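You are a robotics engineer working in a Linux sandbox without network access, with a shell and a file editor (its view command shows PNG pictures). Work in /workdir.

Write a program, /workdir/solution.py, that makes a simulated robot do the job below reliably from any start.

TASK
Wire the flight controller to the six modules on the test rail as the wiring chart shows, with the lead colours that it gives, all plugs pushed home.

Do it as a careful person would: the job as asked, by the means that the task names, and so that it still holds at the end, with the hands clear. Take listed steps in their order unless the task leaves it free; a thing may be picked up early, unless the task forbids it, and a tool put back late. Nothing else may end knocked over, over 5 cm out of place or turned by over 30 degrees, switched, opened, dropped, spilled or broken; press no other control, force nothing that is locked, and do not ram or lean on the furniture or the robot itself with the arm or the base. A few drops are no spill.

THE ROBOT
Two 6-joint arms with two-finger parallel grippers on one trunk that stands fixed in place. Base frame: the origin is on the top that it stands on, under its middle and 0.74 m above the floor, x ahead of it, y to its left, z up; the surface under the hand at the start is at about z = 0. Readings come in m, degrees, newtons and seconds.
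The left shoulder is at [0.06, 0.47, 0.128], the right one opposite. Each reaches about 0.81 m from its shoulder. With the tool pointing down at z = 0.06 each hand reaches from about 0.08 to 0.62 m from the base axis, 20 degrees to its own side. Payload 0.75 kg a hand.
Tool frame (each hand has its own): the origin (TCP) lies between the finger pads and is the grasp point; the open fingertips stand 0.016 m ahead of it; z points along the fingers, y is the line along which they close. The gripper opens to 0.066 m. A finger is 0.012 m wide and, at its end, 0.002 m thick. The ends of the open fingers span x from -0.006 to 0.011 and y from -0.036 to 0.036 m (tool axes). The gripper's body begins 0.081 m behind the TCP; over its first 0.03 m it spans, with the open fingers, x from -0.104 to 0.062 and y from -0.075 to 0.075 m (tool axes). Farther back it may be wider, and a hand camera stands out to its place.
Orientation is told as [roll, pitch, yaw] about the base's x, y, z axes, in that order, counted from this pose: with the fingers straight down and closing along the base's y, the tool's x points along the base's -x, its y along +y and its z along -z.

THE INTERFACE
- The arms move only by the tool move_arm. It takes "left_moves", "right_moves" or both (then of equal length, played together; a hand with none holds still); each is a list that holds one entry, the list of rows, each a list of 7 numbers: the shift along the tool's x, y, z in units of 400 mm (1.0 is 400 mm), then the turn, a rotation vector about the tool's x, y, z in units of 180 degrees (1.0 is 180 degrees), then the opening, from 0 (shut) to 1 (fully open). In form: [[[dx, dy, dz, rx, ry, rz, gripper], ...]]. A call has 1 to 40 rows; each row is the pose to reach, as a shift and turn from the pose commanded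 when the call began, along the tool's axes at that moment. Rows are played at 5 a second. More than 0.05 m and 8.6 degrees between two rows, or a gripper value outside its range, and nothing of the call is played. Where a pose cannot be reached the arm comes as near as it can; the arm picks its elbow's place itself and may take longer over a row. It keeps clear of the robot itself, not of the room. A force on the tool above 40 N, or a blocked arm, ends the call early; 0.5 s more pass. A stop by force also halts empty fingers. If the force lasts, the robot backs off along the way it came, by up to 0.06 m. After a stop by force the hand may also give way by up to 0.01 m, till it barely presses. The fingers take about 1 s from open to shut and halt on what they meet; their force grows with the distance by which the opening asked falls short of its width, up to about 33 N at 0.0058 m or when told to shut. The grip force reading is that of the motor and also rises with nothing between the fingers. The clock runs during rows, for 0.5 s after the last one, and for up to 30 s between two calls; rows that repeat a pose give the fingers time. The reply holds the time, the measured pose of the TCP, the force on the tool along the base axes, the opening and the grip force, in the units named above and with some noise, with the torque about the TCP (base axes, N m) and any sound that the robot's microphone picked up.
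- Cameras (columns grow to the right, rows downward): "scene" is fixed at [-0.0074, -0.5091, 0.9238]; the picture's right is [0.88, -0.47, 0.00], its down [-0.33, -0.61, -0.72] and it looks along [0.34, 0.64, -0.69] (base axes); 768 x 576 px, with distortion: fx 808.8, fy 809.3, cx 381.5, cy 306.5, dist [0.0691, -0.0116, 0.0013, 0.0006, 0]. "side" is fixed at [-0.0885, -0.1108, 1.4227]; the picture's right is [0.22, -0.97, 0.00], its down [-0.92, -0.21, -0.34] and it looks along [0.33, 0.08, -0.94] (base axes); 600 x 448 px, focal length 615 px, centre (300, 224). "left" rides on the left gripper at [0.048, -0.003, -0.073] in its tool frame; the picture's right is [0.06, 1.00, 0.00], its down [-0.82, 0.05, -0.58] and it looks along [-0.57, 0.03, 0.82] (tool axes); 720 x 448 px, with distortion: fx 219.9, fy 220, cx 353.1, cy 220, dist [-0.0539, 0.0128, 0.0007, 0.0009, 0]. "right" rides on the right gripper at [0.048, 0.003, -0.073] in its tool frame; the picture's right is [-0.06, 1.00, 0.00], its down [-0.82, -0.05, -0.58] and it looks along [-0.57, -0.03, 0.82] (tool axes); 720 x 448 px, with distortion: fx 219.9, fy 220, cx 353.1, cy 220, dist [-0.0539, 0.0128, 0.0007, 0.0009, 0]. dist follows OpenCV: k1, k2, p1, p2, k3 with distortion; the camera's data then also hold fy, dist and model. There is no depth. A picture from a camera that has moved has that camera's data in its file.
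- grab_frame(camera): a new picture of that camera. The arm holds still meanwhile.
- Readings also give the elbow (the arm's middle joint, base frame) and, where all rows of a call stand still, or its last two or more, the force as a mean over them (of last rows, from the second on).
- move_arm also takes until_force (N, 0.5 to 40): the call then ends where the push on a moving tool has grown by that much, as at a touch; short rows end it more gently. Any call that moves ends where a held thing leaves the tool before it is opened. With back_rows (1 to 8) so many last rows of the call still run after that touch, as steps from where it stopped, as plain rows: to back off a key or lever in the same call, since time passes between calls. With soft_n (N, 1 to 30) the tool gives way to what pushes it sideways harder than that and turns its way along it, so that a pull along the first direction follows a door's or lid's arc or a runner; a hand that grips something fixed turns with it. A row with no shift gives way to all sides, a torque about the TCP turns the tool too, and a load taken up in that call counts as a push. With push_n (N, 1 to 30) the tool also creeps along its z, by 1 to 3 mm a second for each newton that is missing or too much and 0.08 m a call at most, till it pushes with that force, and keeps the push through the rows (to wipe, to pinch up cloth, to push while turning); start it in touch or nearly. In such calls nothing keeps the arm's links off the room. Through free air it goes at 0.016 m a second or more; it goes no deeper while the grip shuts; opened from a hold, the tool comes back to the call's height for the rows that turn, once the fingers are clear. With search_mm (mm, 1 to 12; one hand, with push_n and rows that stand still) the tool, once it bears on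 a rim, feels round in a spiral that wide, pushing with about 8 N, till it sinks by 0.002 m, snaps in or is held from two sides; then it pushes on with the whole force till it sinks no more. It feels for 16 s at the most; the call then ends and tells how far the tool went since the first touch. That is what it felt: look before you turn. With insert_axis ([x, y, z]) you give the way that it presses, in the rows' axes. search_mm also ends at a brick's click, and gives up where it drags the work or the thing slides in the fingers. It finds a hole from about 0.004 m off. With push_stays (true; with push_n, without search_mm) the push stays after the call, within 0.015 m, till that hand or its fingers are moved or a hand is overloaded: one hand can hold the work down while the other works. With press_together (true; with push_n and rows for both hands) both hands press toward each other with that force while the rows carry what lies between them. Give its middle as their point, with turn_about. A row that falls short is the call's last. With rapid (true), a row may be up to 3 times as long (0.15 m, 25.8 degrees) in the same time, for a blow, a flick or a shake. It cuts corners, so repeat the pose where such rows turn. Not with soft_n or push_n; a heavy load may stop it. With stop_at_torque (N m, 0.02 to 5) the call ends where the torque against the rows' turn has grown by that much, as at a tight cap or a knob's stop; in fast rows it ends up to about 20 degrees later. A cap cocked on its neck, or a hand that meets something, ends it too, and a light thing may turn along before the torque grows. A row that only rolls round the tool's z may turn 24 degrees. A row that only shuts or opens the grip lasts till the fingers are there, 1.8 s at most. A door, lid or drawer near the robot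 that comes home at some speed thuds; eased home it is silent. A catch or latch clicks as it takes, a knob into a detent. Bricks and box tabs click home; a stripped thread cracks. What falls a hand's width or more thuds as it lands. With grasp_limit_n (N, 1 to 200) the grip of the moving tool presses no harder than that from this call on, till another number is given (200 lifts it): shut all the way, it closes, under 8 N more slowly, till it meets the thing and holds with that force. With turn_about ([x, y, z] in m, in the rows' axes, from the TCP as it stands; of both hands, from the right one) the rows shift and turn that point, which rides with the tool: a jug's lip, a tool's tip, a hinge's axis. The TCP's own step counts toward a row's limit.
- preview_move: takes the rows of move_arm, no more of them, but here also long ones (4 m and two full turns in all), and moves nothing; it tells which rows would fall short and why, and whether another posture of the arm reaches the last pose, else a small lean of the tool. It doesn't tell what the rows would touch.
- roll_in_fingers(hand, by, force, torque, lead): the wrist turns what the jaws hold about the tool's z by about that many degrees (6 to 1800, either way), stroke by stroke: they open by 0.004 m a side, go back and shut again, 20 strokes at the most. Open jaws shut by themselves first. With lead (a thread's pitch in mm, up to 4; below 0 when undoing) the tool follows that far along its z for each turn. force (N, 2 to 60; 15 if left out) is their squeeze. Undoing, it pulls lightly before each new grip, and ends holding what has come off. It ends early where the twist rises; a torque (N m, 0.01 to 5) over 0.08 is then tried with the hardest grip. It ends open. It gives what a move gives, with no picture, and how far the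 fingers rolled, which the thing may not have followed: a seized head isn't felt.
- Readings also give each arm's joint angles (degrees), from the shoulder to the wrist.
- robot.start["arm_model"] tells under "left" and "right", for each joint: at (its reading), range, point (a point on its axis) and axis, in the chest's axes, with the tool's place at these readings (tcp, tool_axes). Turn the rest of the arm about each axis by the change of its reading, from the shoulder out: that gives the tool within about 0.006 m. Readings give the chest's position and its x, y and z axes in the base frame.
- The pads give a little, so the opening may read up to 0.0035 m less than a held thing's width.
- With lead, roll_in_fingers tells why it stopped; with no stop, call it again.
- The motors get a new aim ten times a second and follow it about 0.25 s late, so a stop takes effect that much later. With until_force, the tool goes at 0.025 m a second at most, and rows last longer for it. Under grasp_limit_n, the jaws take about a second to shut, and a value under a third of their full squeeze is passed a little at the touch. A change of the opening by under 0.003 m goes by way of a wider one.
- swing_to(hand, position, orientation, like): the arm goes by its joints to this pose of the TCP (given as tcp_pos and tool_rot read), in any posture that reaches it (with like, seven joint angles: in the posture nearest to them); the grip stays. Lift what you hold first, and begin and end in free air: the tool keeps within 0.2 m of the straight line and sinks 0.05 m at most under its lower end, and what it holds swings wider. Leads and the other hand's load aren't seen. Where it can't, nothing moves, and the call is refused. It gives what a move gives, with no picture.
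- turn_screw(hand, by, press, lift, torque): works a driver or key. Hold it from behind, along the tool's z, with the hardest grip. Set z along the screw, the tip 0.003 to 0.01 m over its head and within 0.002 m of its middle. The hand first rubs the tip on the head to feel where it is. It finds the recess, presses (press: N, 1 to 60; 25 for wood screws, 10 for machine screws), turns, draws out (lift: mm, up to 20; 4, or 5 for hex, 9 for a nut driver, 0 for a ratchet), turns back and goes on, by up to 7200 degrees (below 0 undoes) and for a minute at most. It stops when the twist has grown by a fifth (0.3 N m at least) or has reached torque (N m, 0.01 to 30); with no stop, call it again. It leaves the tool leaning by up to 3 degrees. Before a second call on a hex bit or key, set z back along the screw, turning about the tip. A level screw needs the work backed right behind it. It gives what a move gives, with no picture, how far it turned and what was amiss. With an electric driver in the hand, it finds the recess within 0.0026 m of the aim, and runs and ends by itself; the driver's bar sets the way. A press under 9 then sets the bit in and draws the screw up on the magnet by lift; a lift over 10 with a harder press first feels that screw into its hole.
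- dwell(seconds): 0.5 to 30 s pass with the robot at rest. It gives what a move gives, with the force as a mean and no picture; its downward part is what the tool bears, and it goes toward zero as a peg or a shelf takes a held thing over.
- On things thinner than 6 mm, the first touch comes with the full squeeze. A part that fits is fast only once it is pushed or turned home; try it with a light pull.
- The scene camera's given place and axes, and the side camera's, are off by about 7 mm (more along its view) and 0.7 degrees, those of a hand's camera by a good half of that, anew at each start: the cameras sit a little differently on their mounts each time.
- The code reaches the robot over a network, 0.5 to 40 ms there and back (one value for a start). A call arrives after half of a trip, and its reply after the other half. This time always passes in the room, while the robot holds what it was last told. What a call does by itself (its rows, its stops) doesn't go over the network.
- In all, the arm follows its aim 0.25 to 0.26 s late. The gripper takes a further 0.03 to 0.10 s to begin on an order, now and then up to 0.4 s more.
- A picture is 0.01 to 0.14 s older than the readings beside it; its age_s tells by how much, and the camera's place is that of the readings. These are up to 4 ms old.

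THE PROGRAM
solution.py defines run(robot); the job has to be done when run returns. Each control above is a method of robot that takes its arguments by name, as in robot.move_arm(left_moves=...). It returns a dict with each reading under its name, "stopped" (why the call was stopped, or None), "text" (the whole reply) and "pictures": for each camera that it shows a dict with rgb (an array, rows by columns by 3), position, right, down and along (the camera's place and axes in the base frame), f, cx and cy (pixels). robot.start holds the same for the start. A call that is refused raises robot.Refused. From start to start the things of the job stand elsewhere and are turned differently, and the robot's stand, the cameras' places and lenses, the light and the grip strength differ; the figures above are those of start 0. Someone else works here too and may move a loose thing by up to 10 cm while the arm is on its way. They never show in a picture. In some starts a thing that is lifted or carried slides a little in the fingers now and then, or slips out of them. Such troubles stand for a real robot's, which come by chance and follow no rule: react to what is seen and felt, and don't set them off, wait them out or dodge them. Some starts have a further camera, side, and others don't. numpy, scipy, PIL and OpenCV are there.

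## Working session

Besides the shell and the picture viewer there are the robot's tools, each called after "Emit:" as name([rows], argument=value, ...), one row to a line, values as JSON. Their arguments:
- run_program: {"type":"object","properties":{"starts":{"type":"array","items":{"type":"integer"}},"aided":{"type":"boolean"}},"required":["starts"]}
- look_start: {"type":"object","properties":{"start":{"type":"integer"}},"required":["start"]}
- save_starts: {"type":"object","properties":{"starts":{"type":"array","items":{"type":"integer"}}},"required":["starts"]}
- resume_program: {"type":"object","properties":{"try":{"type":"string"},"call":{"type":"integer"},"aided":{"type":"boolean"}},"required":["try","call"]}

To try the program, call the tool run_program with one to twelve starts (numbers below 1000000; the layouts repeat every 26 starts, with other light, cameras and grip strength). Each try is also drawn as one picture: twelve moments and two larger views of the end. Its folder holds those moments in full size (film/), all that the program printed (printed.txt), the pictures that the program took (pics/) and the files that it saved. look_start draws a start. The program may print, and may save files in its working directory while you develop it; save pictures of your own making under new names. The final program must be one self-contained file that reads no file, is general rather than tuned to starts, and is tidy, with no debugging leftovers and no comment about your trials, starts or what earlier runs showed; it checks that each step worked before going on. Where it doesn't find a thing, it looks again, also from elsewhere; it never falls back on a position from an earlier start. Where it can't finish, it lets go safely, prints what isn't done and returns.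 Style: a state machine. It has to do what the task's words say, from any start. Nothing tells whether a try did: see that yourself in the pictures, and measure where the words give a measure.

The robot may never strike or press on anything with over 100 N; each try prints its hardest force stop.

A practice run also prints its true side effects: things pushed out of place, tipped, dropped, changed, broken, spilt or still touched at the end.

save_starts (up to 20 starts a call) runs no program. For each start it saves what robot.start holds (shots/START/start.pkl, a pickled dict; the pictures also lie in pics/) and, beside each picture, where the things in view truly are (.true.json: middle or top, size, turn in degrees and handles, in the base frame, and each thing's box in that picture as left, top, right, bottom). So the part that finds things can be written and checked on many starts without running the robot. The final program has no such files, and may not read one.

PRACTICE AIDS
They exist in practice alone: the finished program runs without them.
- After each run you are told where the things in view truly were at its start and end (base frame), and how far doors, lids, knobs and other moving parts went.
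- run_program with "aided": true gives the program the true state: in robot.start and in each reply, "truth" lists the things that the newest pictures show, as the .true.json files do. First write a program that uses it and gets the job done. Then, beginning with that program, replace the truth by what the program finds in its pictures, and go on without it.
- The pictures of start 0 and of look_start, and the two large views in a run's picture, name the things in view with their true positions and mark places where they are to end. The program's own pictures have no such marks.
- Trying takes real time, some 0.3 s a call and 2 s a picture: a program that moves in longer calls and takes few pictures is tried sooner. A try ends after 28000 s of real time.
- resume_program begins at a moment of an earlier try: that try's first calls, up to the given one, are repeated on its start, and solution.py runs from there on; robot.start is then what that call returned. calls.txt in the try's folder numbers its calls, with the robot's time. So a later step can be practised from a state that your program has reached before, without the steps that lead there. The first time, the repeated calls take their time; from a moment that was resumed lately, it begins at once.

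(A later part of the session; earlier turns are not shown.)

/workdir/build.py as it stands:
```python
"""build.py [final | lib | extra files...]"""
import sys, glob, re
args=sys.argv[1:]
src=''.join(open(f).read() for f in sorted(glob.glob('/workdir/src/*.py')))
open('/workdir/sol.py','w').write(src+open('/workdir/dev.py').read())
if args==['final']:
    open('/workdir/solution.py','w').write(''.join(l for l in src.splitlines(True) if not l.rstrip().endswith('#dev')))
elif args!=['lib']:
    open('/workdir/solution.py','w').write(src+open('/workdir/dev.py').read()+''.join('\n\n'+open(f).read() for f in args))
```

```bash
cd /workdir && for s in 260 243; do echo == $s; awk '/# BANK/{printf "\n%s ",$0; f=1} f&&/grasp_limit_n/{match($0,/op[0-9.]+/); printf "%s ",substr($0,RSTART,RLENGTH); f=0} /# held/{printf "| %s ",$0} /# in /{printf "| %s",$NF} /SETBACK/{printf "| %s",$0}' runs/039_start$s/log.txt | tr -s ' ' | cut -c1-210; echo; done
```

```text
== 260

# BANK 25 -1 op12.9 | # held [ 0.9 0. 16.5] [-180. -19.7 179.8] 0.97 | # held [ 1.4 -0. 15.1] [-180. -20.2 179.6] 0.95 | True
# BANK -25 0 op14.1 | # held [ 2.9 0.2 21.7] [-179.6 -30.4 -179.7] 0.91 | # held [ 3.6 0.3 20.9] [-179.8 -29.7 -179.6] 0.93 | True
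# BANK 14 -1 op13.4 | # held [ 0.3 -0.6 18.1] [ 179.8 -19.8 -179.9] 0.97 | # held [ 0.3 -0.5 18.7] [179.8 -19.5 179.9] 0.99 | True
# BANK -14 0 op13.4 | # held [ 0.3 0.1 17.5] [-179.5 -19.7 179.6] 0.88 | # held [-0.2 -0.1 17.6] [-179.8 -13.5 179.9] 0.89 | True
# BANK 14 0 op12.9 | # held [-0. -0.1 17.7] [179.7 -19.3 179.8] 0.97 | # held [-0.3 -0.2 18.1] [179.9 -19. 179.8] 0.96 | True
# BANK -14 0 op13.4 | # held [ 2.3 0.3 18.6] [-179.5 -20.2 179.8] 0.97 | # held [ 2.6 0. 18.9] [-179.6 -20.1 179.6] 0.97 | True
# BANK 14 0 op13.7 | # held [-0.3 0.1 18.9] [179.6 -20. 180. ] 0.97 | # held [ 0.5 -0.4 18.3] [-179.9 -18.9 179.5] 0.97 | True
# BANK -14 -1 op13.6 | # held [ 0.6 -0. 20.3] [-179.6 -18.7 179.5] 0.97 | # held [ 0.2 -0. 20.9] [-179.7 -17.8 179.6] 0.97 | True
# BANK 14 -1 op13.7 | # held [ 3.5 -0.3 19.6] [ 179.6 -20.3 -179.8] 0.76 | # held [ 3.2 0.1 20.2] [ 179.5 -19.6 -179.7] 0.97 | False| # held [ 6.5 0.2 15.1] [-180. -2.5 -179.8] 0.24 | # SETBACK red its plug did
# BANK -14 -1 op12.9 | # held [ 0.5 0.1 17.6] [-179.6 -19.3 179.8] 0.95 | # held [ 0.4 0. 17.4] [-179.5 -19.6 179.8] 0.93 | False| # held [ 1.9 0. 15.6] [-180. -15.3 -179.7] 0.98 | False| # held [ 1.9 0.1 15.1]
# BANK 14 -1 op13.1 | # held [-2.2 -0.5 19. ] [179.8 -19.6 180. ] 0.93 | # held [-1.9 -0.4 19.8] [179.8 -19.2 179.9] 0.96 | True
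# BANK -14 -1 op13.7 | # held [ 2.4 0.2 17.4] [-179.6 -10.9 180. ] 0.96 | # held [ 3.6 -0.1 15.7] [-179.6 -12.2 179.9] 0.95 | True
# BANK 14 0 op13.2 | # held [ 0.3 0.1 16.6] [179.7 -15.6 179.5] 0.97 | # held [ 0.2 -0.1 15.5] [179.9 -16.5 179. ] 0.95 | True

== 243

# BANK 25 0 op14.0 | # held [ 2.5 -0.2 19.6] [179.9 -22. 179.8] 0.76 | # held [ 2.6 -0.3 20.8] [179.9 -22.5 179.8] 0.95 | False| # held [ 4.8 0.2 17.8] [179.8 -27. 179.9] 0.72 | False| # held [ 7.1 0.2 16.1] [-
# BANK -25 0 op13.1 | # held [-0.4 0.5 15.5] [180. -10.2 179.9] 0.92 | # held [-1.1 0.4 16.2] [-179.8 -9.7 179.6] 1.0 | True
# BANK 14 1 op12.8 | # held [-0.9 -0. 13.8] [-179.9 -24.7 179.9] 0.78 | # held [-1.2 0.3 14.4] [-180. -24.1 179.8] 0.95 | True
# BANK -14 2 op13.9 | # held [ 2.7 0.4 18.7] [-179.6 -20.2 179.8] 0.97 | # held [ 2.5 0.3 19.1] [-179.8 -19.3 -180. ] 0.98 | True
# BANK 14 -1 op13.5 | # held [ 1. -0. 19.2] [ 179.6 -19.4 -180. ] 0.9 | # held [ 0.3 -0.1 19.3] [-180. -15.8 179.7] 0.97 | True| # SETBACK orange the fingers didn't get its cable alone
# BANK -14 0 op13.8 | # held [ 1.3 0.2 18.1] [-179.6 -19.8 180. ] 0.97 | # held [ 1.4 0.2 18.5] [-179.9 -16.9 179.9] 0.97 | True
# BANK 14 0 op13.7 | # held [ 0.9 -0. 19.7] [ 179.6 -29.9 -180. ] 0.96 | # held [ 1.4 0.1 19.5] [ 179.4 -28.6 -179.5] 0.92 | False| # held [ 2.2 -0.1 18.4] [179.6 -29.8 179.8] 0.97 | False| # held [ 2.5 0. 18. 
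# BANK -14 -1 op13.6 | # held [-0.3 0.1 17.7] [-179.5 -19.7 179.6] 0.97 | # held [-0. 0.3 18. ] [-179.7 -19.1 179.7] 0.98 | True
# BANK 14 -1 op12.9 | # held [-0.9 0.1 19.1] [ 179.7 -17.7 -179.9] 0.91 | # held [-1. -0.2 19.3] [ 179.8 -18.8 -179.9] 0.98 | True
# BANK -14 -1 op13.8 | # held [ 0.9 0.1 19.2] [-179.5 -19.8 179.6] 0.95 | # held [ 0.5 0.3 19.7] [-179.6 -18.9 179.5] 0.97 | True
# BANK 14 -1 op12.6 | # held [-0.3 -0.2 14. ] [ 179.9 -9.5 -179.8] 0.98 | # held [-0.3 -0.3 13.5] [ 180. -9.3 -179.9] 0.99 | False| # held [-0.5 -0.1 13.5] [179.9 -9.6 179.9] 0.98 | True
# BANK -14 0 op13.8 | # held [-0.1 0.2 17.9] [-179.5 -18.1 179.5] 0.97 | # held [-0.4 0.1 18. ] [-179.9 -8.9 179.8] 0.95 | True
# BANK 14 0 op13.7 | # held [ 1.6 0.4 17.1] [ 179.5 -20. -180. ] 0.94 | # held [ 1.4 -0.2 16.3] [179.8 -20.3 179.5] 0.97 | True
```

```bash
cd /workdir && python3 build.py final && grep -n "trace(\|#dev\|open(\|pickle\|truth" solution.py; python3 -m pyflakes solution.py 2>&1 | head; md5sum solution.py; diff tmp/final_038.py solution.py; awk '/- calibrat/,/- plugs$/' solution.py | head -290
```

```text
python3.13: No module named pyflakes
c949cedc4ae7c0700ac483363fe70e36  solution.py
57a58
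> EASY_ROLL, MOST_ROLL, MOST_BANK = 8, 40, 25
1214c1215
< def grasp_on(plug, tilt, floor=0.0013):
---
> def grasp_on(plug, tilt, floor=0.0013, bank=0.0):
1217,1218c1218,1225
<     place[2] = max(place[2] - 0.002, floor + 0.0052 * np.sin(np.radians(abs(tilt))))
<     return fingers_at(place, tilt, heading_of(plug))
---
>     place[2] = max(place[2] - 0.002, floor + 0.0052 * np.sin(np.radians(abs(tilt))) + 0.009 * np.sin(np.radians(abs(bank))))
>     return pose(euler(bank, 0, heading_of(plug)), place) @ fingers_at((0, 0, 0), tilt, 0)
> 
> 
> def bank_for(plug):
>     """How far the hand leans sideways for a plug that stands on its edge; the fingers turn it square by the rest."""
>     roll = roll_of(plug)
>     return np.sign(roll) * np.clip(abs(roll) - EASY_ROLL, 0, MOST_BANK)
1772c1779
<         if abs(roll_of(plug)) > 35 or cable_over(pictures[0], colour, self.plug):
---
>         if abs(roll_of(plug)) > MOST_ROLL or cable_over(pictures[0], colour, self.plug):
1779,1780c1786,1789
<         arm, take = self.arm, self.step
<         hand = grasp_on(self.plug, take.tilt, 0.004 if self.crowded else 0.0013)
---
>         arm, take, floor = self.arm, self.step, 0.004 if self.crowded else 0.0013
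>         hand = grasp_on(self.plug, take.tilt, floor, bank_for(self.plug))
>         if not (arm.reaches(hand) and has_room(self.arms, hand, PLUG_OPENING, self.planner.other_plugs(take.plug))):
>             hand = grasp_on(self.plug, take.tilt, floor)
```

```bash
cd /workdir && cat src/62_cables.py src/65_chart.py src/70_survey.py | grep -v "#dev$"
```

```text
# --------------------------------------------------------------------------- the leads on the bench

class Plan:
    """The bench from above, put together from pictures: a layer for each lead's colour and one for black."""

    def __init__(self, pictures, margin):
        self.pictures, self.margin, self.corner = pictures, margin, np.array([0.02, BENCH_END + 0.035]) + margin
        rows, columns = ((2 * self.corner + (BENCH_DEPTH, 0)) / (4 * PLAN_STEP)).astype(int)
        points = grid((*(self.corner - 1.5 * PLAN_STEP), PLAN_Z), (0, -4 * PLAN_STEP, 0), (-4 * PLAN_STEP, 0, 0), columns, rows)

        def fine(layer):
            return cv2.resize(layer.astype(np.float32), None, fx=4, fy=4)

        names, total = (*LEADS, "black"), 1e-30
        layers = np.zeros((len(names), 4 * rows, 4 * columns), np.float32)
        for picture in pictures:
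            where = fine(picture.project(points))
            weight = (read_at(picture.clear, where) > 0.99) * fine(sharpness(picture, points) ** 12)
            total = total + weight
            for layer, name in zip(layers, names):
                layer += weight * read_at(shades(picture)[name], where)
        self.layers = dict(zip(names, layers / total * fine(~on_rail(points, 0.008))))

    def at(self, layer, points):
        return read_at(layer, ((self.corner - np.asarray(points)[..., :2]) / PLAN_STEP)[..., ::-1])

    def peaks(self, layer, least, spacing):
        """The places where a layer is highest, the highest first."""
        peaks = (layer > least) & (layer >= cv2.dilate(layer, np.ones((round(spacing / PLAN_STEP),) * 2)))
        return (self.corner - PLAN_STEP * np.argwhere(peaks))[np.argsort(-layer[peaks])]

    def stuck_plugs(self, colour, sockets):
        """The plugs of a colour that stick in these sockets without being home."""
        fits = [fit_plug(best_views(self.pictures, start), colour, start, LOOSE_SPREAD) for start in (seated(socket, 0.003) for socket in sockets)]
        return [upright(plug) for plug, score in fits if score > 0.6 and in_socket(plug)]

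    def plugs(self, colour, taken):
        """The plugs of a colour that lie about, but for those at the taken places; the surest first."""
        places = self.peaks(cv2.GaussianBlur(self.layers[colour], (0, 0), 0.0045 / PLAN_STEP), 0.5, 0.013)
        probes = [(colour, 0.45, [(x, y, 0) for x in (-0.007, 0, 0.007) for y in (-0.004, 0.004)]),
                  ("white", 0.3, [(x, y, 0) for x in (0.013, 0.016) for y in (-0.003, 0.003)]),
                  ("black", 0.25, [(x, 0, 0) for x in (-0.0135, -0.016)]),
                  (colour, 0.15, [(x, 0, 0) for x in (-0.025, -0.030)]),
                  (colour, -0.4, [(x, y, 0) for x in (-0.008, 0.008) for y in (-0.013, 0.013)] + [(0.03, 0, 0)])]
        trials = np.array([pose(euler(0, 0, yaw)) @ pose(place=(x, y, 0))
                           for yaw in range(0, 360, 10) for x in (-0.008, -0.004, 0, 0.004) for y in (-0.007, -0.003, 0, 0.003, 0.007)])
        starts = []
        for place in places[places[:, 0] < self.margin][:40]:
            place = np.r_[place, BODY_HALF[2]]
            scores = sum(weight * self.at(self.layers[name], (trials[:, :3, :3] @ np.transpose(spots)).transpose(0, 2, 1)
                                          + trials[:, None, :3, 3] + place).mean(1) for name, weight, spots in probes)
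            for _ in range(2):
                best = scores.argmax()
                starts.append((scores[best], shifted(trials[best], place)))
                scores[np.linalg.norm(trials[:, :3, 3] - trials[best, :3, 3], axis=1) < 0.012] = 0
        found, taken = [], list(taken)
        for likeness, start in sorted(starts, key=lambda item: -item[0])[:8]:
            if likeness > 0.45 and all(np.linalg.norm(start[:2, 3] - place) > 0.009 for place in taken):
                views = best_views(self.pictures, start)
                plug, score = fit_plug(views, colour, start, LYING_SPREAD)
                if 0.3 < score < 0.8:
                    plug, score = fit_plug(views, colour, plug, LOOSE_SPREAD)
                if score > 0.55 and all(np.linalg.norm(plug[:2, 3] - place) > 0.009 for place in taken):
                    found.append((score, upright(plug)))
                    taken.append(plug[:2, 3])
        return [plug for _, plug in sorted(found, key=lambda item: -item[0])]

    def follow(self, colour, start, headings):
        """The likeliest course of a cable from a point on, a point for each step, and how plainly each step shows."""
        layer = cv2.GaussianBlur(self.layers[colour], (0, 0), 0.001 / PLAN_STEP)
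        turns, headings = np.radians([-40, -25, -14, -6, 0, 6, 14, 25, 40]), np.radians(headings)
        courses, gains = np.tile(start[:2], (len(headings), 1, 1)), np.zeros((len(headings), 1))
        for _ in range(CABLE_STEPS):
            angles = headings[:, None] + turns
            steps = CABLE_STEP * np.stack([np.cos(angles), np.sin(angles)], -1)
            ends = courses[:, -1, None] + steps
            gain = sum(np.minimum(self.at(layer, ends - share * steps), 0.7) for share in (0, 0.5)) / 1.4 - 0.8 * turns ** 2
            order = np.argsort(-(gains.sum(1)[:, None] + gain).ravel())
            cells = np.c_[ends.reshape(-1, 2) / 0.0015, angles.ravel() / 0.15].round().astype(int) @ [1000003, 1009, 1]
            best = order[np.sort(np.unique(cells[order], return_index=True)[1])[:150]]
            courses, ends = courses[best // len(turns)], ends.reshape(-1, 1, 2)[best]
            again = ((courses - ends) ** 2).sum(2).min(1) < 0.0035 ** 2
            courses, headings = np.concatenate([courses, ends], 1), angles.ravel()[best]
            gains = np.c_[gains[best // len(turns)], np.where(again, -0.2, gain.ravel()[best])]
        best = gains.sum(1).argmax()
        return courses[best], gains[best]

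    def glimpse(self, colour):
        """The longest piece of a cable that shows on the bench; no points if there is none."""
        thin = cv2.morphologyEx(self.layers[colour], cv2.MORPH_TOPHAT, np.ones((7, 7)))
        places = self.peaks(cv2.GaussianBlur(thin, (0, 0), 0.002 / PLAN_STEP), 0.15, 0.06)
        pieces = [shown_part(*self.follow(colour, place, range(0, 360, 20))) for place in places[on_bench(places, self.margin)][:6]]
        piece = max(pieces, key=len, default=[])
        if len(piece) > 8:
            piece = shown_part(*self.follow(colour, piece[-4], [bearing(piece[-6] - piece[-4])]))
        return piece if len(piece) > 8 else np.zeros((0, 2))


def shown_part(course, gains):
    """A course as far as its cable shows without a long gap."""
    total = np.cumsum(np.minimum(gains, 0.6) - 0.25)
    lost = np.flatnonzero(np.maximum.accumulate(total) - total > 1.6)
    return course[:1 + total[:lost[0] if len(lost) else None].argmax()]


def on_bench(points, margin=0.0):
    """Whether points lie on the part of the bench that serves for the work, or within a margin of it."""
    return (points[..., 0] > -BENCH_DEPTH - margin) & (points[..., 0] < margin - 0.01) & (np.abs(points[..., 1]) < BENCH_END + margin)


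def best_views(pictures, plug):
    place = plug[:3, 3]
    clear = [picture for picture in pictures if picture.shows(place) and picture.sample(picture.clear, place[None]) > 0.99]
    return sorted(clear, key=lambda picture: -sharpness(picture, place))[:2]


def sharpness(picture, points):
    """How finely a picture shows the bench at these points; 1 from 0.25 m straight above."""
    return picture.pose[2, 3] / ((points - picture.pose[:3, 3]) ** 2).sum(-1) / 4


def plug_points(plug):
    return apply(plug, [(x, y, 0) for x in (-0.009, -0.003, 0.003, 0.009, 0.015) for y in (-0.005, 0, 0.005)])[:, :2]


def distances(these, those):
    """For each of these points the distance to the nearest of those."""
    return cdist(these[..., :2], those[..., :2]).min(1, initial=1.0)


class Lead:
    """What a plan tells of one lead. Its course runs from its first end, which is a loose one if any is in sight."""

    def __init__(self, plan, colour, sockets, home):
        self.colour, self.sockets = colour, sorted(sockets, key=lambda socket: -SOCKET_Y[socket])
        self.open = [socket for socket in self.sockets if socket not in home]
        fixed, self.plugs = [seated(socket) for socket in sockets if socket in home], []
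        if self.open:
            self.plugs = plan.stuck_plugs(colour, self.open)
            self.plugs = (self.plugs + plan.plugs(colour, [plug[:2, 3] for plug in fixed + self.plugs]))[:len(self.open)]
        self.ends = self.plugs + fixed
        self.course = self.trace_cable(plan)
        self.points = np.concatenate([self.course, *map(plug_points, self.ends)])
        self.showing = plan.at(plan.layers[colour], self.course) if len(self.course) else np.zeros(0)

    def trace_cable(self, plan):
        found = [plan.follow(self.colour, boot_of(end), [heading_of(end) + 180]) for end in self.ends]
        if len(found) < 2:
            return shown_part(*found[0]) if found else plan.glimpse(self.colour)
        ways = []
        for (course, gains), other, way in zip(found, self.ends[::-1], (1, -1)):
            misses = distances(course[-12:], boot_of(other)[None])
            ways.append((gains.mean() - min(0.4, 6 * misses.min()), course[:len(course) - 11 + misses.argmin()][::way]))
        return max(ways, key=lambda way: way[0])[1]

    def winding(self):
        """Half turns of its cable once both plugs point at the rail: 1 or -1 without a curl, 1 if its first end is the left."""
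        first, last = map(heading_of, self.ends)
        angles = np.unwrap(np.r_[first + 180, bearing(np.diff(self.course, axis=0)), last], period=360)
        return round((angles[-1] - angles[0] + first - last) / 180)

    def loop(self):
        """Points around the room that it takes once it is wired."""
        left, right = SOCKET_Y[self.sockets]
        half, y = CABLE_LENGTH / 2 - 0.005, np.linspace(right - 0.012, left + 0.012, 9)
        depth = np.sqrt(max(half ** 2 - (left - right) ** 2 / 4, 0) * np.maximum(1 - ((y - y.mean()) / (half + 0.01)) ** 2, 0))
        return np.c_[np.r_[0, boot_of(seated(0))[0] - depth, 0], np.r_[y[0], y, y[-1]]]


# --------------------------------------------------------------------------- the chart

def mosaic(pictures, points):
    """The colour at each point of a grid: the median of the pictures that show it, NaN where none does."""
    stack = []
    for picture in pictures:
        clear = picture.sample(cv2.erode(picture.clear, np.ones((7, 7))), points) > 0.99
        stack.append(np.where(clear[..., None], picture.sample(picture.rgb, points) / picture.arm.white, np.inf))
    stack = np.sort(np.array(stack, np.float32), 0)
    count = np.isfinite(stack).sum(0)
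    return np.where(count > 0, np.take_along_axis(stack, np.maximum(count[None] - 1, 0) // 2, 0)[0], np.nan)


def chart_plane(points):
    """The leaning board behind the rail: its frame, with x to the right and y down. None if there is none."""
    points = points[(points[:, 0] > RAIL_DEPTH) & (points[:, 0] < 0.35) & (np.abs(points[:, 1]) < RAIL_END) & (points[:, 2] > 0.03)]
    if len(points) < 12:
        return None
    terms = np.c_[np.ones(len(points)), points[:, 1:]]
    picks = np.random.default_rng(0).integers(len(points), size=(300, 3))
    near = max((np.abs(terms @ np.linalg.lstsq(terms[pick], points[pick, 0])[0] - points[:, 0]) < 0.003 for pick in picks), key=sum)
    if near.sum() < 10:
        return None
    foot, by_y, by_z = np.linalg.lstsq(terms[near], points[near, 0])[0]
    normal, right = np.array([1, -by_y, -by_z]), np.array([-by_y, -1, 0])
    axes = np.array([right, np.cross(normal, right), normal])
    return pose((axes / np.linalg.norm(axes, axis=1)[:, None]).T, (foot, 0, 0))


def usual_colour(patch):
    """The colour that most of a patch has, lettering aside. None if too little of it was seen."""
    colours = patch.reshape(-1, 3)
    colours = colours[np.isfinite(colours[:, 0])]
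    if len(colours) < max(10, 0.3 * patch.size / 3):
        return None
    colours = colours[::1 + len(colours) // 400]
    alike = np.linalg.norm(colours[:, None] - colours, axis=2) < 25
    return np.median(colours[alike[alike.sum(1).argmax()]], 0)


def pair_up(these, those):
    """For each of these colours the index of its like among those, or None if one has no like."""
    if any(colour is None for colour in [*these, *those]):
        return None
    looks = []
    for colours in (np.array(these), np.array(those)):
        colour, light = tint(colours), colours.max(1) / colours.max()
        strength = ramp(np.abs(colour), 0.08, 0.2)
        looks.append(np.c_[strength * np.cos(np.angle(colour)), strength * np.sin(np.angle(colour)), (1 - strength) * (light - 0.5)])
    unlike = np.linalg.norm(looks[0][:, None] - looks[1], axis=2)
    rows, columns = linear_sum_assignment(unlike)
    return columns if unlike[rows, columns].max() < 0.5 else None


def read_chart(arm):
    """The wiring as {lead colour: (controller socket, module socket)}, or None if the pictures don't tell it."""
    board = chart_plane(apply(arm.frame, arm.room))
    if board is None:
        return None
    flat = mosaic([picture for picture in arm.survey if picture.pose[2, 3] > 0.2],
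                  apply(board, grid((-0.3, -0.4, 0), (0.001, 0, 0), (0, 0.001, 0), 600, 390)))
    colour = tint(np.nan_to_num(flat))
    green = (np.abs(colour) > 0.12) & (np.abs(np.angle(colour / tint(CONTROLLER_PAINT))) < 0.5)
    band = cv2.morphologyEx(green.astype(np.uint8), cv2.MORPH_CLOSE, np.ones((9, 25)))
    boxes = cv2.connectedComponentsWithStats(cv2.morphologyEx(band, cv2.MORPH_OPEN, np.ones((15, 15))))[2][1:]
    boxes = [box for box in boxes if 2.5 * box[2] < box[3] and box[3] > 120 and box[4] > 0.7 * box[2] * box[3]]
    if len(boxes) != 1:
        return None
    left, top, width, height, _ = boxes[0]
    rows, half = np.round(top + (np.arange(6) + 0.5) * height / 6).astype(int), int(height / 6 * 0.36)
    right = left + width + 8
    painted = np.mean(np.abs(colour[np.r_[rows - half + 2, rows + half - 2], right:]) > 0.15, 0) > 0.3
    start, columns = right + painted.argmax(), right + np.flatnonzero(painted[:painted.argmax() + 3 * half * 3])
    if start < right + 30:
        return None
    stripes = [usual_colour(flat[row - 2:row + 3, right:start - 8]) for row in rows]
    labels = [usual_colour(flat[row - half:row + half, columns]) for row in rows]
    near = [picture for picture in arm.survey if picture.pose[2, 3] < 0.2]
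    modules = [usual_colour(mosaic([picture for picture in near if abs(picture.pose[1, 3] - y) < 0.12],
                                   grid((0, y + 0.017, SOCKET_Z + 0.008), (0, -0.001, 0), (0, 0, -0.001), 35, 18))) for y in MODULE_Y]
    leads = pair_up(stripes, [np.array(PAINTS[name][0] if name in PAINTS else (220, 220, 220)) for name in LEADS])
    ends = pair_up(labels, modules)
    if leads is None or ends is None:
        return None
    return {LEADS[lead]: (port, len(PORT_Y) + int(end)) for port, (lead, end) in enumerate(zip(leads, ends))}


# --------------------------------------------------------------------------- finding the rail

# Views as (x, y, z, tilt, yaw): the first ones in the base frame, high over the bench; the near ones at the rail.
REST = {"left": (0.28, 0.47, 0.22, 0, 0), "right": (0.30, -0.36, 0.22, 0, 0)}
FIRST_VIEWS = {
    "left": [(0.36, 0.40, 0.22, 15, -20), (0.30, 0.32, 0.16, 25, 0), (0.40, 0.30, 0.22, 0, 0), (0.41, 0.17, 0.22, 10, 0),
             (0.38, 0.08, 0.20, 10, 0), (0.41, 0.20, 0.15, 10, 0), (0.30, 0.20, 0.24, 35, 0), (0.24, 0.25, 0.15, 20, 10)],
    "right": [(0.36, -0.20, 0.25, 15, 30), (0.30, -0.10, 0.18, 25, 15), (0.41, -0.10, 0.15, 15, 0),
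              (0.33, -0.03, 0.19, 10, -10), (0.38, 0.02, 0.14, 25, 35), (0.32, 0.07, 0.15, 30, 45),
              (0.33, -0.02, 0.22, 35, 35)]}
NEAR_VIEWS = {
    "left": [(-0.10, 0.005, 0.10, 35, 30), (-0.06, -0.115, 0.14, 20, 25), (-0.03, -0.175, 0.075, 25, 0),
             (-0.03, -0.095, 0.075, 25, 0), (-0.03, 0.005, 0.075, 25, 0), (-0.10, 0.085, 0.10, 35, -30),
             (-0.03, 0.105, 0.075, 25, 0), (-0.03, 0.195, 0.075, 25, 0), (-0.04, 0.185, 0.12, 25, -15)],
    "right": [(-0.07, -0.15, 0.09, 30, 35), (-0.04, -0.18, 0.075, 25, 10), (-0.03, -0.215, 0.075, 25, 0),
              (-0.10, -0.235, 0.09, 35, -25), (-0.03, -0.275, 0.075, 25, 0), (-0.06, -0.30, 0.09, 30, 30)]}
VIEW_SHIFTS = [(0, 0, 0), (-0.015, 0.015, 0.005), (-0.02, -0.015, 0.01)]


def view_pose(view):
    return hand_pose(view[:3], *view[3:])


def take_views(arm, views, shift):
    for view in (shifted(view_pose(view), shift) for view in views):
        if arm.reaches(view) and arm.move(view, rest=1):
            arm.survey.append(arm.look())


def find_rail(arm, shift, guide=None):
    """Look over the bench, calibrate the arm and tie its frame to the rail. True if that worked.

    All views are moved by the shift. A guide is an arm that knows already where the rail is."""
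    set_frame(arm, np.eye(4))
    take_views(arm, FIRST_VIEWS[arm.name], shift)
    if not calibrate(arm):
        return False
    if guide:
        set_frame(arm, guide.frame)
    else:
        score, rail = max((spot_controller(picture) for picture in arm.survey[-3:]), key=lambda found: found[0])
        if score < 0.55:
            return False
        set_frame(arm, inverse(rail))
    take_views(arm, NEAR_VIEWS[arm.name], shift)
    if not (calibrate(arm) and fit_rail(arm)):
        return False
    learn_colours(arm)
    return True
```

```bash
cd /workdir && cp solution.py tmp/final_040.py && ls runs | sed 's/.*start//' | sort -n | uniq | tr '\n' ' ' && df -h /workdir | tail -1
```

```text
11 15 18 20 26 27 28 29 30 31 32 33 34 35 45 52 54 71 104 105 106 107 108 109 110 111 112 113 114 115 116 117 118 119 120 121 122 123 124 125 126 127 128 129 130 131 132 133 134 135 136 137 138 139 140 141 142 143 144 145 146 147 148 149 150 151 152 153 156 165 166 168 169 182 208 209 210 211 212 213 214 215 216 217 218 219 220 221 222 223 224 225 226 227 228 229 230 231 232 233 234 235 236 237 238 239 240 241 242 243 244 245 260 286 1001 1002 1003 1004 1005 1006 1007 1008 /dev/vda        252G   12G   70G  14% /
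```

Emit:
run_program(starts=[312,246,247,248,249,250,251,252])

```text
start 312: the program ran to its end; ended at 2647 s after 2133 calls; force stops 0; side effects: none; picture: runs/040_start312/film.png
truly, at the start (base frame, m): blue signal lead middle [0.308, 0.17, 0.005]; blue signal plug middle [0.389, 0.229, 0.005], turned -71.0 degrees; blue signal plug middle [0.399, 0.214, 0.005], turned -52.0 degrees; yellow signal lead middle [0.479, -0.048, 0.023]; yellow signal plug middle [0.564, -0.054, 0.005], turned -130.0 degrees; yellow signal plug middle [0.562, -0.094, 0.006], turned -132.0 degrees; green signal lead middle [0.342, 0.481, 0.002]; green signal plug middle [0.439, 0.444, 0.005], turned -123.0 degrees; green signal plug middle [0.415, 0.407, 0.005], turned -123.0 degrees; white signal lead middle [0.222, 0.163, 0.003]; white signal plug middle [0.31, 0.024, 0.005], turned -155.0 degrees; white signal plug middle [0.07, 0.225, 0.005], turned 67.0 degrees; orange signal lead middle [0.337, 0.281, 0.002]; orange signal plug middle [0.431, 0.303, 0.005], turned -76.0 degrees; orange signal plug middle [0.442, 0.26, 0.005], turned -76.0 degrees; red signal lead middle [0.337, 0.14, 0.003]
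truly, at the end (base frame, m): blue signal lead middle [0.399, 0.277, 0.017]; blue signal plug middle [0.46, 0.433, 0.022], turned -71.0 degrees; blue signal plug middle [0.458, 0.148, 0.02], turned -90.0 degrees; yellow signal lead middle [0.385, 0.287, 0.051]; yellow signal plug middle [0.462, 0.382, 0.023], turned -90.0 degrees; yellow signal plug middle [0.462, 0.235, 0.022], turned -90.0 degrees; green signal lead middle [0.368, 0.25, 0.009]; green signal plug middle [0.462, 0.327, 0.022], turned -90.0 degrees; green signal plug middle [0.462, 0.177, 0.022], turned -90.0 degrees; white signal lead middle [0.382, 0.143, 0.021]; white signal plug middle [0.462, 0.057, 0.022], turned 90.0 degrees; white signal plug middle [0.462, 0.264, 0.022], turned 90.0 degrees; orange signal lead middle [0.373, 0.087, 0.015]; orange signal plug middle [0.462, 0.119, 0.022], turned -90.0 degrees; orange signal plug middle [0.462, 0.002, 0.022], turned -91.0 degrees; red signal lead middle [0.384, 0.056, 0.016]
red lead: its plug lies on its side or under a cable
red lead: its plug lies on its side or under a cable
red lead: its plug lies on its side or under a cable
red lead: its plug lies on its side or under a cable
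red lead: its cable isn't where it was
red lead: its plug lies on its side or under a cable
red lead: its plug lies on its side or under a cable
red lead: its plug lies on its side or under a cable
red lead: its plug lies on its side or under a cable
red lead: its plug lies on its side or under a cable
red lead: its plug lies on its side or under a cable
red lead: its plug lies on its side or under a cable
red lead: its plug lies on its side or under a cable
red lead: its plug lies on its side or under a cable
red lead: its plug lies on its side or under a cable
red lead: its plug needs yet another grip
red lead: its plug needs yet another grip
red lead: its plug lies on its side or under a cable
red lead: its plug needs yet another grip
red lead: the fingers didn't get its cable alone
red lead: a plug is no longer home
red lead: its plug lies on its side or under a cable
red lead: its plug lies on its side or under a cable
red lead: its plug lies on its side or under a cable
red lead: its plug lies on its side or under a cable
red lead: its plug lies on its side or under a cable
red lead: its plug lies on its side or under a cable
red lead: its plug lies on its side or under a cable
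blue lead: a plug is no longer home
Not wired: the red, blue lead(s).

start 246: the program ran to its end; ended at 949 s after 803 calls; force stops 0; side effects: none; picture: runs/040_start246/film.png
truly, at the start (base frame, m): blue signal lead middle [0.3, 0.207, 0.002]; blue signal plug middle [0.393, 0.253, 0.005], turned -76.0 degrees; blue signal plug middle [0.404, 0.21, 0.005], turned -76.0 degrees; yellow signal lead middle [0.169, 0.052, 0.003]; yellow signal plug middle [0.26, 0.101, 0.005], turned -74.0 degrees; yellow signal plug middle [0.272, 0.059, 0.005], turned -74.0 degrees; green signal lead middle [0.211, 0.345, 0.002]; green signal plug middle [0.312, 0.367, 0.005], turned -90.0 degrees; green signal plug middle [0.312, 0.323, 0.005], turned -90.0 degrees; white signal lead middle [0.251, 0.043, 0.002]; white signal plug middle [0.348, 0.079, 0.005], turned -82.0 degrees; white signal plug middle [0.354, 0.035, 0.005], turned -82.0 degrees; orange signal lead middle [0.284, 0.345, 0.006]; orange signal plug middle [0.386, 0.337, 0.005], turned -106.0 degrees; orange signal plug middle [0.374, 0.294, 0.005], turned -106.0 degrees; red signal lead middle [0.224, 0.148, 0.002]
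truly, at the end (base frame, m): blue signal lead middle [0.351, 0.292, 0.01]; blue signal plug middle [0.412, 0.437, 0.022], turned -90.0 degrees; blue signal plug middle [0.412, 0.148, 0.022], turned -90.0 degrees; yellow signal lead middle [0.317, 0.301, 0.013]; yellow signal plug middle [0.412, 0.382, 0.022], turned -90.0 degrees; yellow signal plug middle [0.412, 0.235, 0.022], turned -90.0 degrees; green signal lead middle [0.317, 0.246, 0.01]; green signal plug middle [0.412, 0.327, 0.022], turned -90.0 degrees; green signal plug middle [0.412, 0.177, 0.022], turned -90.0 degrees; white signal lead middle [0.326, 0.161, 0.011]; white signal plug middle [0.412, 0.264, 0.022], turned -90.0 degrees; white signal plug middle [0.412, 0.057, 0.022], turned -90.0 degrees; orange signal lead middle [0.314, 0.064, 0.012]; orange signal plug middle [0.412, 0.119, 0.022], turned -90.0 degrees; orange signal plug middle [0.412, 0.002, 0.021], turned -90.0 degrees; red signal lead middle [0.339, 0.079, 0.011]
All six leads are wired.

start 247: the program ran to its end; ended at 1935 s after 1495 calls; force stops 0; side effects: none; picture: runs/040_start247/film.png
truly, at the start (base frame, m): blue signal lead middle [0.287, 0.259, 0.002]; blue signal plug middle [0.391, 0.252, 0.005], turned -106.0 degrees; blue signal plug middle [0.378, 0.21, 0.005], turned -106.0 degrees; yellow signal lead middle [0.345, -0.089, 0.002]; yellow signal plug middle [0.446, -0.067, 0.005], turned -90.0 degrees; yellow signal plug middle [0.447, -0.111, 0.005], turned -90.0 degrees; green signal lead middle [0.286, 0.399, 0.003]; green signal plug middle [0.382, 0.438, 0.005], turned -79.0 degrees; green signal plug middle [0.389, 0.396, 0.005], turned -83.0 degrees; white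 signal lead middle [0.295, 0.063, 0.002]; white signal plug middle [0.397, 0.08, 0.005], turned -93.0 degrees; white signal plug middle [0.395, 0.036, 0.005], turned -93.0 degrees; orange signal lead middle [0.267, 0.347, 0.003]; orange signal plug middle [0.369, 0.34, 0.005], turned -104.0 degrees; orange signal plug middle [0.36, 0.298, 0.005], turned -106.0 degrees; red signal lead middle [0.312, 0.17, 0.002]
truly, at the end (base frame, m): blue signal lead middle [0.401, 0.292, 0.011]; blue signal plug middle [0.462, 0.437, 0.022], turned -90.0 degrees; blue signal plug middle [0.462, 0.148, 0.022], turned -90.0 degrees; yellow signal lead middle [0.367, 0.305, 0.01]; yellow signal plug middle [0.462, 0.382, 0.022], turned -90.0 degrees; yellow signal plug middle [0.462, 0.235, 0.022], turned -90.0 degrees; green signal lead middle [0.367, 0.256, 0.014]; green signal plug middle [0.462, 0.327, 0.022], turned -90.0 degrees; green signal plug middle [0.462, 0.177, 0.022], turned -90.0 degrees; white signal lead middle [0.376, 0.16, 0.008]; white signal plug middle [0.462, 0.264, 0.022], turned -89.0 degrees; white signal plug middle [0.462, 0.057, 0.022], turned -91.0 degrees; orange signal lead middle [0.365, 0.052, 0.009]; orange signal plug middle [0.462, 0.119, 0.022], turned -89.0 degrees; orange signal plug middle [0.462, 0.002, 0.022], turned -90.0 degrees; red signal lead middle [0.42, 0.057, 0.018]
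red lead: the fingers didn't get down beside its plug
red lead: its plug didn't go in
red lead: its plug didn't go in
red lead: its plug didn't go in
red lead: its plug didn't go in
red lead: its plug didn't go in
red lead: its plug isn't where it was
red lead: its plug lies on its side or under a cable
red lead: its plug didn't go in
red lead: a plug is no longer home
red lead: its plug lies on its side or under a cable
All six leads are wired.

start 248: the program ran to its end; ended at 927 s after 771 calls; force stops 0; side effects: none; picture: runs/040_start248/film.png
truly, at the start (base frame, m): blue signal lead middle [0.316, 0.228, 0.002]; blue signal plug middle [0.415, 0.259, 0.005], turned -85.0 degrees; blue signal plug middle [0.419, 0.215, 0.005], turned -85.0 degrees; yellow signal lead middle [0.25, -0.086, 0.002]; yellow signal plug middle [0.334, -0.027, 0.005], turned -67.0 degrees; yellow signal plug middle [0.352, -0.067, 0.005], turned -67.0 degrees; green signal lead middle [0.324, 0.457, 0.002]; green signal plug middle [0.427, 0.453, 0.005], turned -104.0 degrees; green signal plug middle [0.416, 0.411, 0.005], turned -104.0 degrees; white signal lead middle [0.332, 0.035, 0.004]; white signal plug middle [0.436, 0.018, 0.005], turned -110.0 degrees; white signal plug middle [0.417, -0.021, 0.005], turned -109.0 degrees; orange signal lead middle [0.309, 0.332, 0.002]; orange signal plug middle [0.406, 0.371, 0.005], turned -80.0 degrees; orange signal plug middle [0.413, 0.327, 0.005], turned -80.0 degrees; red signal lead middle [0.349, 0.071, 0.002]
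truly, at the end (base frame, m): blue signal lead middle [0.399, 0.291, 0.017]; blue signal plug middle [0.462, 0.437, 0.022], turned -90.0 degrees; blue signal plug middle [0.462, 0.148, 0.022], turned -90.0 degrees; yellow signal lead middle [0.368, 0.304, 0.01]; yellow signal plug middle [0.462, 0.382, 0.022], turned -90.0 degrees; yellow signal plug middle [0.462, 0.235, 0.022], turned -90.0 degrees; green signal lead middle [0.367, 0.252, 0.009]; green signal plug middle [0.462, 0.327, 0.022], turned -90.0 degrees; green signal plug middle [0.462, 0.177, 0.022], turned -90.0 degrees; white signal lead middle [0.375, 0.161, 0.011]; white signal plug middle [0.462, 0.264, 0.022], turned -90.0 degrees; white signal plug middle [0.462, 0.057, 0.022], turned -90.0 degrees; orange signal lead middle [0.365, 0.063, 0.009]; orange signal plug middle [0.462, 0.119, 0.022], turned -90.0 degrees; orange signal plug middle [0.462, 0.002, 0.021], turned -90.0 degrees; red signal lead middle [0.389, 0.078, 0.01]
blue lead: the fingers didn't get its cable alone
All six leads are wired.

start 249: the program ran to its end; ended at 2039 s after 1672 calls; force stops 0; side effects: none; picture: runs/040_start249/film.png
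truly, at the start (base frame, m): blue signal lead middle [0.256, 0.218, 0.002]; blue signal plug middle [0.358, 0.236, 0.005], turned -92.0 degrees; blue signal plug middle [0.357, 0.192, 0.005], turned -92.0 degrees; yellow signal lead middle [0.256, -0.034, 0.002]; yellow signal plug middle [0.356, -0.005, 0.005], turned -86.0 degrees; yellow signal plug middle [0.359, -0.049, 0.005], turned -86.0 degrees; green signal lead middle [0.311, 0.454, 0.002]; green signal plug middle [0.414, 0.46, 0.005], turned -99.0 degrees; green signal plug middle [0.407, 0.417, 0.005], turned -99.0 degrees; white signal lead middle [0.28, 0.051, 0.002]; white signal plug middle [0.378, 0.085, 0.005], turned -83.0 degrees; white signal plug middle [0.383, 0.041, 0.005], turned -83.0 degrees; orange signal lead middle [0.341, 0.271, 0.002]; orange signal plug middle [0.44, 0.296, 0.005], turned -83.0 degrees; orange signal plug middle [0.445, 0.252, 0.005], turned -83.0 degrees; red signal lead middle [0.332, 0.142, 0.002]
truly, at the end (base frame, m): blue signal lead middle [0.399, 0.293, 0.017]; blue signal plug middle [0.462, 0.437, 0.022], turned -90.0 degrees; blue signal plug middle [0.462, 0.148, 0.022], turned -90.0 degrees; yellow signal lead middle [0.368, 0.309, 0.01]; yellow signal plug middle [0.462, 0.382, 0.022], turned -90.0 degrees; yellow signal plug middle [0.462, 0.235, 0.022], turned -90.0 degrees; green signal lead middle [0.369, 0.242, 0.017]; green signal plug middle [0.462, 0.177, 0.022], turned 90.0 degrees; green signal plug middle [0.462, 0.327, 0.022], turned 90.0 degrees; white signal lead middle [0.375, 0.159, 0.012]; white signal plug middle [0.462, 0.265, 0.022], turned -89.0 degrees; white signal plug middle [0.462, 0.057, 0.021], turned -91.0 degrees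; orange signal lead middle [0.366, 0.066, 0.009]; orange signal plug middle [0.462, 0.119, 0.022], turned -89.0 degrees; orange signal plug middle [0.462, 0.002, 0.022], turned -90.0 degrees; red signal lead middle [0.311, 0.144, 0.008]
red lead: its plug isn't where it was
red lead: its plug isn't where it was
red lead: its plug isn't where it was
red lead: its plug isn't where it was
red lead: its plug isn't where it was
red lead: its plug isn't where it was
red lead: its plug isn't where it was
red lead: its plug isn't where it was
red lead: its plug isn't where it was
red lead: its plug isn't where it was
orange lead: its plug isn't where it was
orange lead: its plug isn't where it was
orange lead: its plug isn't where it was
orange lead: the fingers didn't get its cable alone
orange lead: its cable isn't where it was
green lead: the fingers didn't get its cable alone
red lead: its plug isn't where it was
red lead: its plug isn't where it was
red lead: its plug isn't where it was
red lead: its plug isn't where it was
red lead: its plug isn't where it was
red lead: its plug isn't where it was
red lead: its plug isn't where it was
red lead: its plug isn't where it was
red lead: its plug isn't where it was
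red lead: its plug isn't where it was
red lead: its plug isn't where it was
red lead: its plug isn't where it was
red lead: its plug isn't where it was
red lead: its plug isn't where it was
red lead: its plug isn't where it was
red lead: its plug isn't where it was
red lead: its plug isn't where it was
red lead: its plug isn't where it was
red lead: its plug isn't where it was
red lead: its plug isn't where it was
red lead: its plug isn't where it was
Not wired: the red lead(s).

start 250: the program ran to its end; ended at 980 s after 786 calls; force stops 0; side effects: none; picture: runs/040_start250/film.png
truly, at the start (base frame, m): blue signal lead middle [0.281, 0.224, 0.003]; blue signal plug middle [0.379, 0.258, 0.005], turned -87.0 degrees; blue signal plug middle [0.385, 0.214, 0.005], turned -86.0 degrees; yellow signal lead middle [0.269, -0.007, 0.003]; yellow signal plug middle [0.366, -0.031, 0.005], turned -117.0 degrees; yellow signal plug middle [0.355, -0.071, 0.005], turned -115.0 degrees; green signal lead middle [0.302, 0.453, 0.002]; green signal plug middle [0.403, 0.475, 0.005], turned -90.0 degrees; green signal plug middle [0.403, 0.431, 0.005], turned -90.0 degrees; white signal lead middle [0.325, 0.04, 0.004]; white signal plug middle [0.429, 0.06, 0.005], turned -91.0 degrees; white signal plug middle [0.424, 0.017, 0.005], turned -92.0 degrees; orange signal lead middle [0.288, 0.389, 0.002]; orange signal plug middle [0.39, 0.368, 0.005], turned -114.0 degrees; orange signal plug middle [0.372, 0.328, 0.005], turned -114.0 degrees; red signal lead middle [0.329, 0.197, 0.002]
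truly, at the end (base frame, m): blue signal lead middle [0.399, 0.292, 0.016]; blue signal plug middle [0.462, 0.437, 0.022], turned -90.0 degrees; blue signal plug middle [0.462, 0.148, 0.022], turned -91.0 degrees; yellow signal lead middle [0.367, 0.308, 0.01]; yellow signal plug middle [0.462, 0.382, 0.022], turned -90.0 degrees; yellow signal plug middle [0.462, 0.235, 0.022], turned -90.0 degrees; green signal lead middle [0.368, 0.244, 0.013]; green signal plug middle [0.462, 0.177, 0.022], turned 90.0 degrees; green signal plug middle [0.462, 0.327, 0.022], turned 90.0 degrees; white signal lead middle [0.376, 0.16, 0.008]; white signal plug middle [0.462, 0.264, 0.022], turned -90.0 degrees; white signal plug middle [0.462, 0.057, 0.022], turned -90.0 degrees; orange signal lead middle [0.364, 0.064, 0.01]; orange signal plug middle [0.461, 0.002, 0.021], turned 89.0 degrees; orange signal plug middle [0.462, 0.119, 0.022], turned 90.0 degrees; red signal lead middle [0.389, 0.076, 0.01]
All six leads are wired.

start 251: the program ran to its end; ended at 1286 s after 1052 calls; force stops 0; side effects: none; picture: runs/040_start251/film.png
truly, at the start (base frame, m): blue signal lead middle [0.351, 0.262, 0.002]; blue signal plug middle [0.454, 0.266, 0.005], turned -100.0 degrees; blue signal plug middle [0.446, 0.223, 0.005], turned -100.0 degrees; yellow signal lead middle [0.351, 0.023, 0.002]; yellow signal plug middle [0.446, -0.019, 0.005], turned -126.0 degrees; yellow signal plug middle [0.42, -0.055, 0.005], turned -126.0 degrees; green signal lead middle [0.341, 0.373, 0.002]; green signal plug middle [0.418, 0.442, 0.005], turned -61.0 degrees; green signal plug middle [0.44, 0.403, 0.005], turned -61.0 degrees; white signal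 lead middle [0.338, 0.016, 0.004]; white signal plug middle [0.42, 0.084, 0.005], turned -62.0 degrees; white signal plug middle [0.436, 0.041, 0.005], turned -60.0 degrees; orange signal lead middle [0.274, 0.294, 0.004]; orange signal plug middle [0.363, 0.347, 0.005], turned -73.0 degrees; orange signal plug middle [0.377, 0.305, 0.005], turned -72.0 degrees; red signal lead middle [0.298, 0.136, 0.002]
truly, at the end (base frame, m): blue signal lead middle [0.401, 0.292, 0.011]; blue signal plug middle [0.462, 0.437, 0.023], turned -90.0 degrees; blue signal plug middle [0.462, 0.148, 0.022], turned -90.0 degrees; yellow signal lead middle [0.367, 0.309, 0.013]; yellow signal plug middle [0.462, 0.235, 0.022], turned 90.0 degrees; yellow signal plug middle [0.462, 0.382, 0.022], turned 90.0 degrees; green signal lead middle [0.367, 0.25, 0.01]; green signal plug middle [0.462, 0.327, 0.022], turned -90.0 degrees; green signal plug middle [0.462, 0.177, 0.022], turned -90.0 degrees; white signal lead middle [0.376, 0.163, 0.01]; white signal plug middle [0.462, 0.264, 0.022], turned -90.0 degrees; white signal plug middle [0.462, 0.057, 0.022], turned -90.0 degrees; orange signal lead middle [0.369, 0.05, 0.011]; orange signal plug middle [0.462, 0.119, 0.022], turned -90.0 degrees; orange signal plug middle [0.462, 0.002, 0.022], turned -90.0 degrees; red signal lead middle [0.387, 0.077, 0.015]
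red lead: the fingers didn't get its cable alone
yellow lead: the fingers didn't get its cable alone
orange lead: a plug is no longer home
orange lead: its plug lies on its side or under a cable
orange lead: the fingers didn't get its cable alone
All six leads are wired.

start 252: the program ran to its end; ended at 1024 s after 835 calls; force stops 0; side effects: none; picture: runs/040_start252/film.png
truly, at the start (base frame, m): blue signal lead middle [0.261, 0.214, 0.002]; blue signal plug middle [0.363, 0.233, 0.005], turned -92.0 degrees; blue signal plug middle [0.362, 0.189, 0.005], turned -92.0 degrees; yellow signal lead middle [0.294, -0.068, 0.002]; yellow signal plug middle [0.397, -0.054, 0.005], turned -94.0 degrees; yellow signal plug middle [0.393, -0.098, 0.005], turned -94.0 degrees; green signal lead middle [0.227, 0.352, 0.003]; green signal plug middle [0.304, 0.426, 0.005], turned -58.0 degrees; green signal plug middle [0.322, 0.385, 0.005], turned -58.0 degrees; white signal lead middle [0.262, 0.059, 0.002]; white signal plug middle [0.359, 0.094, 0.005], turned -83.0 degrees; white signal plug middle [0.365, 0.05, 0.005], turned -83.0 degrees; orange signal lead middle [0.295, 0.346, 0.002]; orange signal plug middle [0.398, 0.362, 0.005], turned -93.0 degrees; orange signal plug middle [0.394, 0.318, 0.005], turned -93.0 degrees; red signal lead middle [0.343, 0.155, 0.002]
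truly, at the end (base frame, m): blue signal lead middle [0.4, 0.291, 0.015]; blue signal plug middle [0.462, 0.437, 0.022], turned -90.0 degrees; blue signal plug middle [0.462, 0.148, 0.022], turned -90.0 degrees; yellow signal lead middle [0.367, 0.307, 0.012]; yellow signal plug middle [0.462, 0.382, 0.022], turned -90.0 degrees; yellow signal plug middle [0.462, 0.235, 0.022], turned -90.0 degrees; green signal lead middle [0.367, 0.252, 0.01]; green signal plug middle [0.462, 0.327, 0.022], turned -90.0 degrees; green signal plug middle [0.462, 0.177, 0.022], turned -90.0 degrees; white signal lead middle [0.375, 0.16, 0.009]; white signal plug middle [0.462, 0.264, 0.022], turned -90.0 degrees; white signal plug middle [0.462, 0.057, 0.021], turned -91.0 degrees; orange signal lead middle [0.364, 0.062, 0.01]; orange signal plug middle [0.462, 0.119, 0.022], turned -90.0 degrees; orange signal plug middle [0.462, 0.002, 0.022], turned -90.0 degrees; red signal lead middle [0.389, 0.075, 0.01]
All six leads are wired.
```

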